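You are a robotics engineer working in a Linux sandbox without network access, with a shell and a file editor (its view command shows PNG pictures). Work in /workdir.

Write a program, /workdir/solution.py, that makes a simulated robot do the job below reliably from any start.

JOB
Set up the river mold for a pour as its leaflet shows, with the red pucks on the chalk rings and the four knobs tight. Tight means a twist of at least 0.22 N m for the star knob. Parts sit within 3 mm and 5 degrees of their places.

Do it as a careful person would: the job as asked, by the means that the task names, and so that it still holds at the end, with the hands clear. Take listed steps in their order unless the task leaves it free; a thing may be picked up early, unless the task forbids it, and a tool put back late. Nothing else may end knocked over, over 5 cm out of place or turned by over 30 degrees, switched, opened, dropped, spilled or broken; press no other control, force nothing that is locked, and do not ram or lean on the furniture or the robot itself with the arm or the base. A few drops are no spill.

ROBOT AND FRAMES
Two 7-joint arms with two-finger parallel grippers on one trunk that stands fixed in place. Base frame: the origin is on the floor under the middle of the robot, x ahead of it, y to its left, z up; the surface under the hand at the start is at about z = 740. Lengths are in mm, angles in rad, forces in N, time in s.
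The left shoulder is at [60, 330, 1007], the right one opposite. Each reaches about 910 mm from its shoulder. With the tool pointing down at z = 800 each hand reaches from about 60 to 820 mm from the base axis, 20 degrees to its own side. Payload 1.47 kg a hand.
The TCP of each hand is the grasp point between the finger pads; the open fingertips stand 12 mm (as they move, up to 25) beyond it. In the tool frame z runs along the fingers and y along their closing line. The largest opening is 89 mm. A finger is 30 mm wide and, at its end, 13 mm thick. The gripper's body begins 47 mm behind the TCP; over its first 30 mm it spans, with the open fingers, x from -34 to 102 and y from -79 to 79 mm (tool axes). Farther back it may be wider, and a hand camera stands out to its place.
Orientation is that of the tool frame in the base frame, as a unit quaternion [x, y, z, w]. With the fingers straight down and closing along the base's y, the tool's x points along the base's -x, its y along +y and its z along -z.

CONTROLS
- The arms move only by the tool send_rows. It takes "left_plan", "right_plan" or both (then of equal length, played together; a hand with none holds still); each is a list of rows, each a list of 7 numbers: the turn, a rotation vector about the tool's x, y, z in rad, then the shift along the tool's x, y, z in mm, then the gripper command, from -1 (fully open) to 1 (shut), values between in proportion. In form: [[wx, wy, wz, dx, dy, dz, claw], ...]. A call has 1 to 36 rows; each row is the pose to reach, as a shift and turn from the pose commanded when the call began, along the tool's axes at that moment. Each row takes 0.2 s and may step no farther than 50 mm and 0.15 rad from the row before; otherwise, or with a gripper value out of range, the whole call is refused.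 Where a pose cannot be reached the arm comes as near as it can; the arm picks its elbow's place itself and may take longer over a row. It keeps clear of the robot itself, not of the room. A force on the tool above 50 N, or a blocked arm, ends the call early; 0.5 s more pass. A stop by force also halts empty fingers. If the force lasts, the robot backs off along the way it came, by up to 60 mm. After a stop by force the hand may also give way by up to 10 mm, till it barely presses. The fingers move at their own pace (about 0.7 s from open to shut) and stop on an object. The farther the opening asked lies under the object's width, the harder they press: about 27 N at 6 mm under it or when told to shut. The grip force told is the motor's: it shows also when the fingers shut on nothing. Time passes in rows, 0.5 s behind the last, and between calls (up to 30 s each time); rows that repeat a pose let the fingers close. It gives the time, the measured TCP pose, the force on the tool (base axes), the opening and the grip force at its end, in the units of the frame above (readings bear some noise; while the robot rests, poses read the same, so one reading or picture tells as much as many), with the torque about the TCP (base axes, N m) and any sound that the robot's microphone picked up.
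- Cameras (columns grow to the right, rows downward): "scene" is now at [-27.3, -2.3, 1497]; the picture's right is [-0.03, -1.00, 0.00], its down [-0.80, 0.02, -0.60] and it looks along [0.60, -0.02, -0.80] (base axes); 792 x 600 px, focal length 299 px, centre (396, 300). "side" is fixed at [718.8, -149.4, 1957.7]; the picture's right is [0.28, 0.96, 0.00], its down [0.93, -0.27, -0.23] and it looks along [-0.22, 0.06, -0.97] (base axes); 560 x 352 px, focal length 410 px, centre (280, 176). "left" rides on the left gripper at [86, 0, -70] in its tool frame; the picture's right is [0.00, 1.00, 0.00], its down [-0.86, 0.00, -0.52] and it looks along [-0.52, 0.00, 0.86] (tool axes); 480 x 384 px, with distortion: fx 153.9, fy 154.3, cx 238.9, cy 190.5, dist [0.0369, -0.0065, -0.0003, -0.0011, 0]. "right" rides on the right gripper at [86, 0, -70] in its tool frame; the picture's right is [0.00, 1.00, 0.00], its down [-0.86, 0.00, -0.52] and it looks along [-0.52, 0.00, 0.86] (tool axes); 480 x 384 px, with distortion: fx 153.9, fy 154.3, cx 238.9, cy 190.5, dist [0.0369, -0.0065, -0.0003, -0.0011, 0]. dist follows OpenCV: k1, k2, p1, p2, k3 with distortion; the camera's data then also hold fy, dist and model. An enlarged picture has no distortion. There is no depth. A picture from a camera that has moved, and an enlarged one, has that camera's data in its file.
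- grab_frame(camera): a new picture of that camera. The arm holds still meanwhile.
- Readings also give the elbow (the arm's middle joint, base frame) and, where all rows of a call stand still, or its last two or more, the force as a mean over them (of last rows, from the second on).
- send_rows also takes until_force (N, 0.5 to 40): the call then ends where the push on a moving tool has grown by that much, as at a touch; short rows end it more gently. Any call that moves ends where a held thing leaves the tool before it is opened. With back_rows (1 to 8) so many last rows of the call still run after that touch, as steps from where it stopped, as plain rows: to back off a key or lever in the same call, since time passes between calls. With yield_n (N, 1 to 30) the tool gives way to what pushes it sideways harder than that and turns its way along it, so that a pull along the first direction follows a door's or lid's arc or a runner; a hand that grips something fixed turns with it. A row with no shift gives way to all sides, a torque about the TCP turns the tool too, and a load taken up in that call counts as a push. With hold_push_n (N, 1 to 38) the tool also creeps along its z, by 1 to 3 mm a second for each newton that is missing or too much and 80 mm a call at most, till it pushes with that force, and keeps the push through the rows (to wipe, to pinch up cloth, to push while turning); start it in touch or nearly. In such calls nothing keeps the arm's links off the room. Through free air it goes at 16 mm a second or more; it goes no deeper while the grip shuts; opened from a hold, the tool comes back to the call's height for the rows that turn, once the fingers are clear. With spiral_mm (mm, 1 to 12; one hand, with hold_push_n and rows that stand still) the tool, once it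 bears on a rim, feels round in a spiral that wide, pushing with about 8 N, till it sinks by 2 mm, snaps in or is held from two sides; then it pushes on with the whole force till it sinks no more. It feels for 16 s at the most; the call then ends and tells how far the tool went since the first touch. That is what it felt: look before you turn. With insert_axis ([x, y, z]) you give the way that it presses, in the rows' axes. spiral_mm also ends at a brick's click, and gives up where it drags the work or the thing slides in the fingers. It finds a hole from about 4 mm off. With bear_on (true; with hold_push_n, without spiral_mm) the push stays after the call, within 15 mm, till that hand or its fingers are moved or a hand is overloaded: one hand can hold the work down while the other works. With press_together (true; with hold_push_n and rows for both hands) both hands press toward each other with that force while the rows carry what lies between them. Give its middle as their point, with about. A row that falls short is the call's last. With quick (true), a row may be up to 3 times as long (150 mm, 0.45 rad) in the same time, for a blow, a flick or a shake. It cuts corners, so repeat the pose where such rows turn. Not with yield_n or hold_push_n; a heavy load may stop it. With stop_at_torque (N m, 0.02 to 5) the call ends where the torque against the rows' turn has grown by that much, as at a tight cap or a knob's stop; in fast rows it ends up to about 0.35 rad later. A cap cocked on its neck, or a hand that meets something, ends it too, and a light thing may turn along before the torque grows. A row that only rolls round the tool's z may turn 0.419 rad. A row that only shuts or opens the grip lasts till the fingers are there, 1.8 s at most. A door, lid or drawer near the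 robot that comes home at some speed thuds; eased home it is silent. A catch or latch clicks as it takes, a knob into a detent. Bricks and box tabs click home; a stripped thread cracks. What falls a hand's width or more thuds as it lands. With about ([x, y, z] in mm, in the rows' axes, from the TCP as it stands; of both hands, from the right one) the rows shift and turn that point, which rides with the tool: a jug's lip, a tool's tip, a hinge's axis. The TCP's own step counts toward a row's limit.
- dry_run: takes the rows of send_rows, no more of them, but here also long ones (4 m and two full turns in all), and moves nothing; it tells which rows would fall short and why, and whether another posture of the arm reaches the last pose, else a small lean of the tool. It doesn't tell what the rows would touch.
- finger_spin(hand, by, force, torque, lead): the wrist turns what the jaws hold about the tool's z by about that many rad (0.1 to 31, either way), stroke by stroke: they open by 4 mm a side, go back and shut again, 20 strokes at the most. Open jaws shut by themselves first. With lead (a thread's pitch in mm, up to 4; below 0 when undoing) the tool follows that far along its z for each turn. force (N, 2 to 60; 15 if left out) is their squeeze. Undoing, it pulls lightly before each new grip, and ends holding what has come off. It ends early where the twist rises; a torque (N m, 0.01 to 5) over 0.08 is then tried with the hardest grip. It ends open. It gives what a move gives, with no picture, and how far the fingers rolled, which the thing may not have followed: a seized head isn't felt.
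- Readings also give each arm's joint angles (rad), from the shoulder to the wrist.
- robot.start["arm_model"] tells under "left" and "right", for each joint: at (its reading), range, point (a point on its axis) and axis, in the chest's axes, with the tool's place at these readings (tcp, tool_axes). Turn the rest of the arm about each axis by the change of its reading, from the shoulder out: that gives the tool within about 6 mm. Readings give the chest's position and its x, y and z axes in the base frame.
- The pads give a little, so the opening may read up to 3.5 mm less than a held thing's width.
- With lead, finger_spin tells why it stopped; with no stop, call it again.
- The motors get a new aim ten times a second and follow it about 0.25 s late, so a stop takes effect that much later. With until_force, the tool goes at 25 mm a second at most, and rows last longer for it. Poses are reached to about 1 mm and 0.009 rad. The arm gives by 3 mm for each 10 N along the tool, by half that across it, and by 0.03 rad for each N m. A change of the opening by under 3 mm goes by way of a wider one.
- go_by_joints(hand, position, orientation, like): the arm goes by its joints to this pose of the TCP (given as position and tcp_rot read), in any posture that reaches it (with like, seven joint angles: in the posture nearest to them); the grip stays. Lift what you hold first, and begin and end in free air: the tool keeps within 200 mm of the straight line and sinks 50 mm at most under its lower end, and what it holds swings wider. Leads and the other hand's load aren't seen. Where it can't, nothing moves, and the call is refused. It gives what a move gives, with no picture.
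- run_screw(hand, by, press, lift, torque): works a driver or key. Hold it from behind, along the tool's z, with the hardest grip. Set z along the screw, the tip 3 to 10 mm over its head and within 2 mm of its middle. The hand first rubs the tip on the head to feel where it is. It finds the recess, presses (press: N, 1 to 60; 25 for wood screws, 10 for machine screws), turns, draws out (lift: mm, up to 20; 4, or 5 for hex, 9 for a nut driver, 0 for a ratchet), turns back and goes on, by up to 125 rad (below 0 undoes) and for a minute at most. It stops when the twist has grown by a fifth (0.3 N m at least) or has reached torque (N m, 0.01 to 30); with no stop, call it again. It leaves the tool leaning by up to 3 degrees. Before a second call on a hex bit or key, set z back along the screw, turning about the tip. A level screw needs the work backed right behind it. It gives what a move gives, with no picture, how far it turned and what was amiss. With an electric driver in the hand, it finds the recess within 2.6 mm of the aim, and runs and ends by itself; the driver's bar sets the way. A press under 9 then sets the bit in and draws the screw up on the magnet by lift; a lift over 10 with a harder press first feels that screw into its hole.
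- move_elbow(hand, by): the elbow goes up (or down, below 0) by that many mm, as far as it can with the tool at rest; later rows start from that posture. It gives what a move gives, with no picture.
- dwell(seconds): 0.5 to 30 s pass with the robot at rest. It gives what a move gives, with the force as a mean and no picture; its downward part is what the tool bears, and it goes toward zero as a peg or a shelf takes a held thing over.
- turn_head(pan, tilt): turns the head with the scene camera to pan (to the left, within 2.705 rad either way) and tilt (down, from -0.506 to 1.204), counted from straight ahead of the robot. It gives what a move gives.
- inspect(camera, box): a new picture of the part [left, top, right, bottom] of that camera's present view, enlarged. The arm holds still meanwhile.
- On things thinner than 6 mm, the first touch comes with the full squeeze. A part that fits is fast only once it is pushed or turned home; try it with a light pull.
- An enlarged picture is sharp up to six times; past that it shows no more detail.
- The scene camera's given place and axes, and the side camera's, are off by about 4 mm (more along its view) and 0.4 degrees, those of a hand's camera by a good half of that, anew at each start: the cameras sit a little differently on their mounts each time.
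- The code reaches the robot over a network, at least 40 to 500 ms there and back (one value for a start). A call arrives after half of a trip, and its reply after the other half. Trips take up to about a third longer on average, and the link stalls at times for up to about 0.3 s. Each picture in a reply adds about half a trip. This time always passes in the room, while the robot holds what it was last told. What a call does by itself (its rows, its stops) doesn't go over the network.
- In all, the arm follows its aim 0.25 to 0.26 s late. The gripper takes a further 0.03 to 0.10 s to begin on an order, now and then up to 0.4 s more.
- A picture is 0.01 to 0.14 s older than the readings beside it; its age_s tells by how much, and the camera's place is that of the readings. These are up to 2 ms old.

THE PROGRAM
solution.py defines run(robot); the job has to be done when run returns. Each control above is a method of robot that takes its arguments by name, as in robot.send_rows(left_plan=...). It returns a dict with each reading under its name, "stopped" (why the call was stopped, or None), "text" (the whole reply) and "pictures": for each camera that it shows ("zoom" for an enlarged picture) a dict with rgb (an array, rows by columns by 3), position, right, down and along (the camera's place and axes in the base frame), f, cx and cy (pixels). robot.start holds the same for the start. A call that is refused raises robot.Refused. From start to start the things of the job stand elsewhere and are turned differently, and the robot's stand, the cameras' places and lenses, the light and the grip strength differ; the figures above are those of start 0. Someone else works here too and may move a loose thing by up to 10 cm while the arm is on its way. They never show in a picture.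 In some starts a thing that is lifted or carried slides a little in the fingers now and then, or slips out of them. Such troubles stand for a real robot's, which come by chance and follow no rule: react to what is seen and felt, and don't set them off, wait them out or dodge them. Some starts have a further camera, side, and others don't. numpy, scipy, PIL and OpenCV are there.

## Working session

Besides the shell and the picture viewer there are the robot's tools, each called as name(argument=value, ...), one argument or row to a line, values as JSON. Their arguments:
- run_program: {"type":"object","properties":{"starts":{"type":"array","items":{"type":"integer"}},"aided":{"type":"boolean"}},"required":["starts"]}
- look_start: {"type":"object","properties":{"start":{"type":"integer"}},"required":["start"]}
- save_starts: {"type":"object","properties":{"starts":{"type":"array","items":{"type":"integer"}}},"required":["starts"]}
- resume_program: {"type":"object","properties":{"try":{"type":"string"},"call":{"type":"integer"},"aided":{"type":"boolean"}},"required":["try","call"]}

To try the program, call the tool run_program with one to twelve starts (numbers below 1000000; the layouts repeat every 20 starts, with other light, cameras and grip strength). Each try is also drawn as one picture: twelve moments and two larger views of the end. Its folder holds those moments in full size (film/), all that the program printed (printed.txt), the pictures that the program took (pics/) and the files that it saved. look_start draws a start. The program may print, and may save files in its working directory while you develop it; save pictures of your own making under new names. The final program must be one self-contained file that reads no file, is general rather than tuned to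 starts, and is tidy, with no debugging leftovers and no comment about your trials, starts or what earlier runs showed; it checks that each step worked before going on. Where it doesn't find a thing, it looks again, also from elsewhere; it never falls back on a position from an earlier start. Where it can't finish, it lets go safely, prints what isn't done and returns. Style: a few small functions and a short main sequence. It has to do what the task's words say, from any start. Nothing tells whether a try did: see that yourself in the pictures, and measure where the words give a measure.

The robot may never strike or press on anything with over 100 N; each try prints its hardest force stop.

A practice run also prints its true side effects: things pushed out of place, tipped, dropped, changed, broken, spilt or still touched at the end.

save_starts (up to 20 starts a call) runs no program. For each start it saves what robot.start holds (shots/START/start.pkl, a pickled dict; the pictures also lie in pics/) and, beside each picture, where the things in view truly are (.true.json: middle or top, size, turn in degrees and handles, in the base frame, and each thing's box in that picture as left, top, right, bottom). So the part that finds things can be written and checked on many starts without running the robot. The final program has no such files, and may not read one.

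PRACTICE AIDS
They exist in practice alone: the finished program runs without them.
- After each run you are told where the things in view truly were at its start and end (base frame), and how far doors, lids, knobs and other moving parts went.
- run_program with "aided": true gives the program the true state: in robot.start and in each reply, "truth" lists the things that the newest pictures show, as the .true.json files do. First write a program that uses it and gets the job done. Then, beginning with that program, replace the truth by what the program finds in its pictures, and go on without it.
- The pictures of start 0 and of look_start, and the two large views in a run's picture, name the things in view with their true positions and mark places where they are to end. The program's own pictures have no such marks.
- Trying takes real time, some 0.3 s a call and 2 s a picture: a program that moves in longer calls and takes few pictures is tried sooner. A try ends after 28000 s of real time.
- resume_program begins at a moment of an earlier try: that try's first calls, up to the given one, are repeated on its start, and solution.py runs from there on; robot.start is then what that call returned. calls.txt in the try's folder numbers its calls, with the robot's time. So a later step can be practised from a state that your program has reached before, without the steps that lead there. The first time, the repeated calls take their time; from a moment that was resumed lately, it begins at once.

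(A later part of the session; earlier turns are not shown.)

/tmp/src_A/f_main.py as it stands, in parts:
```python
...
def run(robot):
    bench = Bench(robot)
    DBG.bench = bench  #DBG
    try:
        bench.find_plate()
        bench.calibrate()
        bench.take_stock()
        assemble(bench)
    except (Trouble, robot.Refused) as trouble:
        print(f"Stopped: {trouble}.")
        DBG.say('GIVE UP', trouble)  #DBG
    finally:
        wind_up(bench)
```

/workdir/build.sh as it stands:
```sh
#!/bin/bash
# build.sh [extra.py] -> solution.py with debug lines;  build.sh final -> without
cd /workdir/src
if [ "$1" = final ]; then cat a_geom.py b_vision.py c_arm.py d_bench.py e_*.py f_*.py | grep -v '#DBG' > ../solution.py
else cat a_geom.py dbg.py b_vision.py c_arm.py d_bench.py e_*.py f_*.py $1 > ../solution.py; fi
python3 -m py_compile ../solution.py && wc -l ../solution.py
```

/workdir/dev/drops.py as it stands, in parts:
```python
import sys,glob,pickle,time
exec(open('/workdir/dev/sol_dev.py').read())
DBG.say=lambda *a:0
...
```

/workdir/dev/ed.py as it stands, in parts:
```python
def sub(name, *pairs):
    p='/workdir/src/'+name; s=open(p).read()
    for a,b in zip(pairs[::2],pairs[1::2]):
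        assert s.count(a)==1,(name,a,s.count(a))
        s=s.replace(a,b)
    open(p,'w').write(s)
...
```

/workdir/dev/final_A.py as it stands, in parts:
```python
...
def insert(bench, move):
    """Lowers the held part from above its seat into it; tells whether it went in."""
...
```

```bash
cd /workdir && python3 - <<'E'
import sys
sys.path.insert(0,'/workdir/dev')
from ed import sub
sub('f_main.py', "    except (Trouble, robot.Refused) as trouble:\n        print(f\"Stopped", "    except (Trouble, robot.Refused, ValueError) as trouble:\n        print(f\"Stopped")
E
./build.sh final && awk 'length>120' solution.py | wc -l; grep -n DBG solution.py | wc -l; python3 -m pyflakes solution.py 2>&1 | head; diff solution.py dev/final_A.py; cat src/e_1plan.py
```

```text
1765 ../solution.py
0
0
python3.13: No module named pyflakes
439,443d438
< def agreement(shape, frame, pictures, solids):
<     """From 0 to 1: how well the pictures bear out a pose, each on its own."""
<     return np.mean([fit(shape, frame, (1, 1, 1, *0.3 / shape.levers), [picture], solids)[1] for picture in pictures])
< 
< 
496c491
<     match = (found[..., 0] * (y * y - x * x) - found[..., 1] * 2 * x * y) / (x * x + y * y + 1e-6)
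---
>     agreement = (found[..., 0] * (y * y - x * x) - found[..., 1] * 2 * x * y) / (x * x + y * y + 1e-6)
499c494
<     outline = (match.clip(-0.1, 0.8) * shown).sum(axis=1) / (shown.sum(axis=1) + 1)
---
>     outline = (agreement.clip(-0.1, 0.8) * shown).sum(axis=1) / (shown.sum(axis=1) + 1)
1027c1022
<         sureness, frame = max(rated, key=lambda entry: entry[0] * (1 + agreement(shape, entry[1], pictures, solids)))
---
>         sureness, frame = max(rated, key=lambda entry: entry[0])
1577c1572
<     """Carries the held part to its landing. A long part that catches is aimed anew, a little along its length."""
---
>     """Carries the held part to its landing."""
1580c1575
<     for shift in (0, 2, -2):
---
>     for _ in range(3):
1582,1584c1577
<         watch(bench, move, 1 + bool(shift))
<         move.in_hand = move.in_hand @ flat(shift * move.part.shape.is_long)
<         steer(move, move.seat.entry + 4)
---
>         watch(bench, move)
1762c1755
<     except (Trouble, robot.Refused, ValueError) as trouble:
---
>     except (Trouble, robot.Refused) as trouble:


# ---------------------------------------------------------------- choosing a move

GROOVE, POCKET, WALL_TOP, THREAD = 6.0, 5.5, 38.0, 7.0
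SLAB_GAP = 19.0
SLAB_WIDTHS = ((30, 46.7), (39, 46.6), (47, 46.4), (56, 46.4), (-36, 37), (-44, 35), (-52, 36.3))
LEANS = (0.25, 0.5, 0.75, 0.9)
PINCHES = ((0, 16), (0, 10), (0.6, 14), (0.6, 10))
MEETING = (430, 0, TABLE + 205)


class Seat:
    """A place for a part. It is let go at the landing; the last entry mm of its way there are narrow."""

    def __init__(self, frame, entry=0.0, shift=(0, 0, 0), play=(3, 3, 5)):
        self.frame, self.entry, self.landing, self.play = frame, entry, frame @ pose(shift), np.array(play)

    def has(self, part, slack=1.0):
        """Whether the part is in this place."""
        shift = carry_points(inverse(self.frame), part.frame[:3, 3])
        turn = wrap(yaw_of(part.frame) - yaw_of(self.frame), part.shape.period) if part.shape.is_long else 0
        return norm(shift / self.play) < slack and max(abs(turn), tilt_of(part.frame)) < 0.06 * slack


def seats_for(bench, shape):
    """Where the leaflet shows the parts of this shape."""
    mold, sides = bench.mold, (1, -1)
    if shape is LONG_WALL:
        return [Seat(mold @ flat(66 * s, 0, WALL_TOP, s * PI / 2), GROOVE) for s in sides]
    if shape is SHORT_WALL:
        return [Seat(mold @ flat(0, 136 * s, WALL_TOP), shape.height) for s in sides]
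    if shape is SLAB:
        return [Seat(mold @ flat(36.4 * s, 0, 22, s * PI / 2), WALL_TOP, (0, SLAB_GAP, 0), (2.8, 1.5, 6))
                for s in sides]
    if shape is PUCK:
        slabs = [nudged(seat.frame, sum((offset(seat.frame, part.frame) for part in bench.parts if part.shape is SLAB
                                         and seat.has(part, 3)), np.zeros(6)) * (0.5, 0.5, 0, 0, 0, 0.5))
                 for seat in seats_for(bench, SLAB)]
        play = min(1.3 + 0.1 * bench.setbacks[PUCK], 2.1)
        return [Seat(slab @ flat(x, -8.3, 22), WALL_TOP - 22, play=(play, play, 6))
                for slab in slabs for x in (75, -75)]
    if shape is BAR:
        return [Seat(mold @ flat(0, 75 * s, 60), STUD.height - 44) for s in sides]
    if shape is KNOB:
        return [Seat(mold @ flat(x, y, 80), STUD.height - 60 - THREAD, (0, 0, THREAD), (5, 5, 5)) for x, y in STUDS]
    return [Seat(mold @ flat(-93, 0, shape.height - POCKET), POCKET - 2.5, (0, 0, 2.5))]


def empty_seats(bench, shape):
    seated = [part for part in bench.parts if part.shape is shape and part.is_seated]
    return [seat for seat in seats_for(bench, shape) if not any(seat.has(part, 5) for part in seated)]


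class Hold:
    """A way to grip a part: the fingertips' pose in its frame, its width there, and how deep they reach."""

    def __init__(self, tips, width, depth, cost=0.0):
        self.tool, self.width, self.depth, self.cost = tips @ pose((0, 0, -tip_beyond(width))), width, depth, cost


def top_hold(width, depth, x=0.0, y=0.0, yaw=0.0, lean=0.0, cost=0.0):
    tips = flat(x, y, -depth, yaw) @ pose((11 * math.sin(lean), 0, 15 * math.sin(lean)), (PI, 0, 0))
    return Hold(tips @ pose(turn=(0, lean, 0)), width, depth, cost + 8 * lean)


def holds_for(shape, lean=0.0):
    """Holds from the top. A lean is for far parts, and for the level, so that the knuckles pass the knobs."""
    def depth(upright):
        return min(shape.height - 3, 28) if lean else upright

    if shape in WALLS:
        return [top_hold(12, depth(deep), x, 0, yaw, lean, abs(x) / 12 + (24 - deep))
                for x in (0, 15, -15, 30, -30) for deep in (24, 12) for yaw in (0, PI)]
    if shape is SLAB:
        return [top_hold(width, depth(deep), x, width / 2 - 23.4, yaw, lean, abs(x) / 30 + (17 - deep) / 3)
                for x, width in SLAB_WIDTHS for yaw in (0, PI) for deep in (17, 12)]
    if shape is BAR:
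        return [top_hold(26, depth(12.5), x, lean=lean, cost=abs(x) / 12) for x in (0, 20, -20, 40, -40)]
    if shape is KNOB:
        return [top_hold(35, depth(13), yaw=yaw, lean=lean) for yaw in np.arange(6) * PI / 15]
    if shape is PUCK:
        return [top_hold(26, depth(13), x, lean=lean, cost=abs(x) / 3) for x in (0, 4, -4)]
    return [top_hold(26, 10.5, lean=lean or 0.43)]


def touches_for(part):
    """Holds that only bear on the part from straight above, to drag it."""
    shape = part.shape
    middle, points = (part.frame @ shape.middle)[:2, 3], carry_points(part.frame, shape.points)
    top = points[norm(points[:, :2] - middle) < 45, 2].max()
    tips = [pointing_down((*middle, top), yaw_of(part.frame) + turn) for turn in (PI / 2, -PI / 2)]
    return [Hold(inverse(part.frame) @ frame, 50 * shape.is_long, 0) for frame in tips]


def facing_holds(shape, face):
    """Holds from a part's top (face 1) or bottom (face -1) that leave room for a hand from the other face."""
    if shape is SLAB:
        depth, places = 17, [(x, width / 2 - 23.4, yaw, width) for x, width in SLAB_WIDTHS for yaw in (0, PI)]
    else:
        depth = shape.height / 2 - 1
        places = [(0, 0, yaw, 26 + 9 * face * (shape is KNOB)) for yaw in np.arange(6) * PI / 15]
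    z, downward = face * (shape.height / 2 - depth), pose(turn=(PI * (face > 0), 0, 0))
    return [Hold(shape.middle @ flat(x, y, z, yaw) @ downward, width, depth, abs(x) / 10)
            for x, y, yaw, width in places]


def side_holds(shape):
    """Holds on a long part that lies on its side; they leave its middle to the other hand."""
    depth = min(2 * shape.half[1] - 3, 20)
    return [Hold(shape.middle @ pose((x, side * (shape.half[1] - depth), 0), (side * PI / 2, 0, 0)) @ flat(yaw=yaw),
                 shape.height, depth) for x in (45, -45) for side in (1, -1) for yaw in (0, PI)]


def turning_holds(shape):
    """Holds on the middle of a round part, about which the hand turns it up."""
    leans = (-0.6, -0.3, 0, 0.3, 0.6, 0.9, 1.05)
    return [Hold(shape.middle @ flat(yaw=yaw) @ pose(turn=(PI, 0, 0)) @ pose(turn=(0, lean, 0)) @ pose((0, 0, past)),
                 holds_for(shape)[0].width, 22, (5 - past) / 2)
            for yaw in np.arange(0, shape.period or 0.1, 0.32) for lean in leans for past in (5, 3, 1.5, 0)]


def pinches(part):
    """Holds on a small part, however it lies. Fingers that lean reach into the river with their corners alone."""
    middle, skin = (part.frame @ part.shape.middle)[:2, 3], carry_points(part.frame, part.shape.skin[:, :3])
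    for yaw, x, (lean, depth) in itertools.product(np.arange(24) * PI / 12, (0, 4, -4), PINCHES):
        lowest = pointing_down((*middle, skin[:, 2].max() - depth), yaw) @ flat(x)
        _, across, below = carry_points(inverse(lowest), skin).T
        low, high = across[below < 0].min(), across[below < 0].max()
        tips = lowest @ pose((0, (low + high) / 2, 0), (0, lean, 0)) @ flat(15 * bool(lean))
        yield Hold(inverse(part.frame) @ tips, high - low, depth, (np.ptp(across) - depth + abs(x)) / 3 + 3 * lean)


def same_ways(shape, frame):
    """The poses in which the shape looks as it does in this one."""
    ways = [frame @ flat(yaw=yaw) for yaw in np.arange(0, 2 * PI - 0.01, shape.period or PI / 18)]
    return ways + [shape.flipped(way) for way in ways if shape in TWO_FACED and tilt_of(frame) > 1]


class Stance:
    """An arm's hold on a part at one place, with the opening at which the fingers pass and what it costs."""

    def __init__(self, bench, arm, part, frame, hold, plays):
        self.arm, self.frame, self.hold, self.cost, self.roll = arm, frame, hold, math.inf, 0.0
        self.tool = frame @ hold.tool
        wrist = carry_points(self.tool, (0, 0, -WRIST_DROP))
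        is_steep = self.tool[2, 2] < (-0.45 if hold.depth else -0.99) or self.tool[2, 3] > SAFE_Z + 50
        joints = arm.posture(raised(self.tool, 35), 9) if is_steep else None
        if joints is None or abs(joints[6]) > PI - 0.4 or norm(wrist[:2] - arm.shoulder[:2] * (1, -1)) < 250:
            return
        self.roll = joints[6]
        for play in plays:
            points = carry_points(self.tool, hand_points(hold.width + 2 * play))
            room = bench.clearance(points, part) if points[:, 2].min() > TABLE + 1.5 else 0
            cost = 4 * max(0, 5 - min(room, play)) ** 2 / 9 + max(0, 10 - room) / 10
            if room > 1 and cost < self.cost:
                self.cost, self.opening = cost, hold.width + 2 * play
        self.cost += 0.5 * (arm.posture(raised(self.tool, 60), 35) is None) + 5 * abs(self.tool[2, 1])


class Move:
    """Takes a part from one stance to another: at a seat, at a free spot, or by the other hand, which
    carries it to one of the onward spots."""

    def __init__(self, part, pick, place, seat, onward=()):
        self.part, self.pick, self.place, self.seat = part, pick, place, seat
        self.arm, self.hold, self.in_hand, self.onward = pick.arm, pick.hold, None, onward
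        facing = place.tool[0, 0] if part.shape not in (LONG_WALL, SLAB) else 1
        self.cost = pick.cost + place.cost + self.hold.cost + 0.25 * abs(pick.roll - place.roll) + 0.7 * (1 - facing)

    @property
    def starts_in_seat(self):
        """Whether the part need not be lifted: a leaning wall, a puck beside its ring or a knob on its stud."""
        if not (self.seat and self.seat.entry and self.part.shape in (*WALLS, PUCK, KNOB)):
            return False
        return Seat(self.seat.frame, play=(0.8, 3, 1.3)).has(self.part, 7)

    @property
    def load(self):
        return self.part.shape.corners(inverse(self.hold.tool))


def stances(bench, arm, part, frame, hold, plays=(7, 5, 3)):
    """The arm's stances with this hold on a part in this pose."""
    found = [Stance(bench, arm, part, way, hold, plays) for way in same_ways(part.shape, frame)]
    return [stance for stance in found if stance.cost < math.inf]


def moves_to(bench, part, seats, holds):
    """The moves that take the part to one of the seats."""
    moves = []
    for arm, hold in itertools.product(bench.arms, holds):
        picks = stances(bench, arm, part, part.frame, hold)
        for seat in seats if picks else ():
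            for place in stances(bench, arm, part, seat.landing, hold, (2.6,)):
                moves += [Move(part, pick, place, seat) for pick in picks
                          if hold.depth or abs(wrap(yaw_of(pick.frame) - yaw_of(place.frame))) < 0.15]
    return moves


def free_spots(bench, part):
    """Places in and around the mold where the part can stand for a while with room about it."""
    shape, spots = part.shape, []
    if shape in WALLS:
        spots += [(0, y, 0, yaw) for y in ((0,) if shape is LONG_WALL else (-50, 0, 50)) for yaw in (PI / 2, -PI / 2)]
    spots += [(x, y * side, -PLATE.height, yaw) for x in (-70, 0, 70) for y in (225, 290) for side in (1, -1)
              for yaw in ((0, PI / 2, PI) if shape.is_long else (0,))]
    for x, y, z, yaw in spots:
        frame = bench.mold @ flat(x, y, z + shape.height, yaw)
        if bench.is_free(shape, frame, part, 18):
            yield Seat(frame)


def spots_beside(bench, part):
    """Places nearby to which the part can be dragged."""
    for angle in np.arange(8) * PI / 4:
        for distance in (8, 16, 24, 32, 40):
            frame = flat(distance * math.cos(angle), distance * math.sin(angle)) @ part.frame
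            if not bench.is_free(part.shape, frame, part, 3 * (distance > 8)):
                break
            if distance in (24, 40) and frame[0, 3] > bench.mold[0, 3] - PLATE.half[0]:
                yield Seat(frame)


@contextlib.contextmanager
def supposing(part, frame):
    home, part.frame = part.frame, frame
    yield
    part.frame = home


def useful(part, spots, onward):
    """The spots, best first, from which there are onward moves for the part."""
    costs = {}
    for spot in list(spots):
        with supposing(part, spot.frame):
            costs[spot] = min((move.cost for move in onward()), default=math.inf)
    return sorted((spot for spot in costs if costs[spot] < math.inf), key=costs.get)


def offers(bench, part, spots):
    """Moves that hold out a part which lies on its side or its top, so that its top faces the other hand."""
    holds, angle = (facing_holds(part.shape, -1), PI / 2) if part.is_overturned else (side_holds(part.shape), PI / 4)
    for arm, hold in itertools.product(bench.arms, holds):
        frame = pose(MEETING, (-arm.sign * angle, 0, 0)) @ pointing_down((0, 0, 0), 0) @ inverse(hold.tool)
        for pick in stances(bench, arm, part, part.frame, hold) if tilt_of(frame) < angle + 0.1 else ():
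            yield Move(part, pick, Stance(bench, arm, part, frame, hold, (7,)), None, spots)


def takeovers(bench, offer):
    """The other hand's moves that take the offered part, clear of the giving hand's fingers."""
    shape, giver = offer.part.shape, offer.arm
    holds = facing_holds(shape, 1) if giver.pose[2, 2] > -0.3 else holds_for(shape)
    for move in moves_to(bench, offer.part, offer.onward, holds):
        is_beside = abs(move.pick.tool[0, 3] - giver.pose[0, 3]) > 55
        is_across = abs(move.pick.tool[:3, 1] @ giver.pose[:3, 1]) < 0.12
        if move.arm is not giver and (is_beside or is_across):
            yield move


def spots_as_it_lies(part, spots):
    """The spots, for a part that is brought there without being righted."""
    middle = (part.frame @ part.shape.middle)[:2, 3]
    lowest = carry_points(part.frame, part.shape.skin[:, :3])[:, 2].min()
    return [Seat(flat(*spot.frame[:2, 3], TABLE, yaw) @ flat(*-middle, -lowest) @ part.frame)
            for spot in spots for yaw in (0, PI / 3, -PI / 3)]


def plucks(bench, part, spots):
    """Moves that pinch a small part where there is little room and bring it to one of the spots."""
    for arm, hold in itertools.product(bench.arms, pinches(part)):
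        pick = Stance(bench, arm, part, part.frame, hold, (5, 3))
        for spot in spots if pick.cost < math.inf else ():
            yield Move(part, pick, Stance(bench, arm, part, spot.frame, hold, (5,)), spot)


def can_be_dragged(bench, part):
    lies_low = part.corners()[:, 2].min() < bench.mold[2, 3] + 3 and (part.has_toppled or part.shape not in WALLS)
    return lies_low and moves_to(bench, part, [Seat(part.frame)], touches_for(part))


def lies_on_top(bench, part):
    return (part.frame @ part.shape.middle)[2, 3] > bench.mold[2, 3] + 25


def lies_in_river(bench, part):
    place = carry_points(inverse(bench.mold), (part.frame @ part.shape.middle)[:3, 3])
    return not part.shape.is_long and (np.abs(place) < (60, 130, 25)).all()


def detours(bench, part):
    """Lists of moves, the plainest first, that bring the part to where a hand can take it to a seat."""
    shape = part.shape
    seats = empty_seats(bench, shape) if part.has_toppled or lies_on_top(bench, part) else vacant_seats(bench, part)
    spots = useful(part, free_spots(bench, part), lambda: moves_to(bench, part, seats, holds_for(shape)))

    def lifts(places):
        if not part.has_toppled:
            return moves_to(bench, part, places, holds_for(shape))
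        if shape.is_long or part.is_overturned:
            return offers(bench, part, spots)
        return moves_to(bench, part, [Seat(spot.frame, shift=(0, 0, 6)) for spot in spots[:4]], turning_holds(shape))

    if not lies_in_river(bench, part):
        yield lifts(spots)
    if not shape.is_long:
        yield plucks(bench, part, useful(part, spots_as_it_lies(part, spots[:2]), lambda: lifts(spots[:2]))[:2])
    beside = list(spots_beside(bench, part)) if can_be_dragged(bench, part) else []
    for spot in useful(part, beside, lambda: lifts(seats + spots[:2])):
        yield moves_to(bench, part, [spot], touches_for(part))
    for lean in LEANS:
        yield moves_to(bench, part, spots, holds_for(shape, lean))
    if tilt_of(part.frame) > 0.1 or lies_in_river(bench, part):
        yield moves_to(bench, part, [spot for spot in beside if apart(spot.frame, part.frame) > 30], touches_for(part))


def vacant_seats(bench, part):
    """The part's empty seats in which no other loose part lies in the way."""
    others = [other for other in bench.parts if not other.is_seated and other is not part]
    body = part.shape.skin[:, :3] - 2 * part.shape.skin[:, 3:]
    return [seat for seat in empty_seats(bench, part.shape)
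            if all(other.shape.clearance(other.frame, carry_points(seat.landing, body)) > 0 for other in others)]


def direct_moves(bench, parts):
    """Lists of moves to the seats. A slab that lies in the mold already is drawn against its wall, and a puck
    that stands beside a ring is set on that ring."""
    shape = parts[0].shape
    for part, seat in itertools.product(parts, empty_seats(bench, shape)):
        if shape is SLAB and Seat(seat.frame, play=(8, 26, 8)).has(part):
            lag = 1 + apart(part.frame, seat.frame) / 13
            yield moves_to(bench, part, [Seat(seat.frame, shift=(0, -lag, 0))], touches_for(part))
    moves = [move for part in parts if not part.has_toppled
             for move in moves_to(bench, part, vacant_seats(bench, part), holds_for(shape))]
    yield [move for move in moves if shape is PUCK and move.starts_in_seat]
    yield moves


def first_move(bench, *lists):
    """The best move with a clear way, from the first list that has one; after setbacks, not always the same."""
    for moves in itertools.chain(*lists):
        for move in sorted(moves, key=lambda m: m.cost + min(bench.setbacks[m.part.shape], 4) * random.random()):
            start, end = [bench.aloft(stance.tool, move.load) for stance in (move.pick, move.place)]
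            if move.cost < math.inf and bench.way_is_clear(move.arm, start, end, move.load):
                return move
    return None


def within_reach(bench, part):
    return any(stances(bench, arm, part, part.frame, hold)
               for lean in (0, *LEANS) for hold in holds_for(part.shape, lean) for arm in bench.arms)


def is_covered(bench, part):
    return not bench.is_free(part.shape, raised(part.frame, 12), part)


def choose_move(bench, shape):
    """The next move for a part of this shape. Another part goes first if it has fallen on the mold, or if the
    move would shut it in."""
    parts = [part for part in bench.loose(shape) if not is_covered(bench, part)] or bench.loose(shape)
    if not parts:
        raise Trouble(f"a {shape.name} is not to be found")
    strays = [part for other in KIT for part in bench.loose(other)
              if lies_in_river(bench, part) or other is not shape and lies_on_top(bench, part)]
    move = first_move(bench, *[detours(bench, part) for part in strays], direct_moves(bench, parts),
                      *[detours(bench, part) for part in parts if part not in strays])
    if move is None:
        raise Trouble(f"no hand finds a way to bring a {shape.name} to its place")
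    with supposing(move.part, move.place.frame):
        shut_in = [part for part in bench.parts if not part.is_seated and part is not move.part
                   and apart(part.frame, move.place.frame) < 320 and not within_reach(bench, part)]
    return first_move(bench, *[detours(bench, part) for part in shut_in if within_reach(bench, part)]) or move
```

```bash
cd /workdir && cp solution.py dev/final_B.py && rm -rf /tmp/src_B && cp -r src /tmp/src_B && md5sum solution.py
```

```text
f24bde5942bb6ab747ec8863762d2a95  solution.py
```

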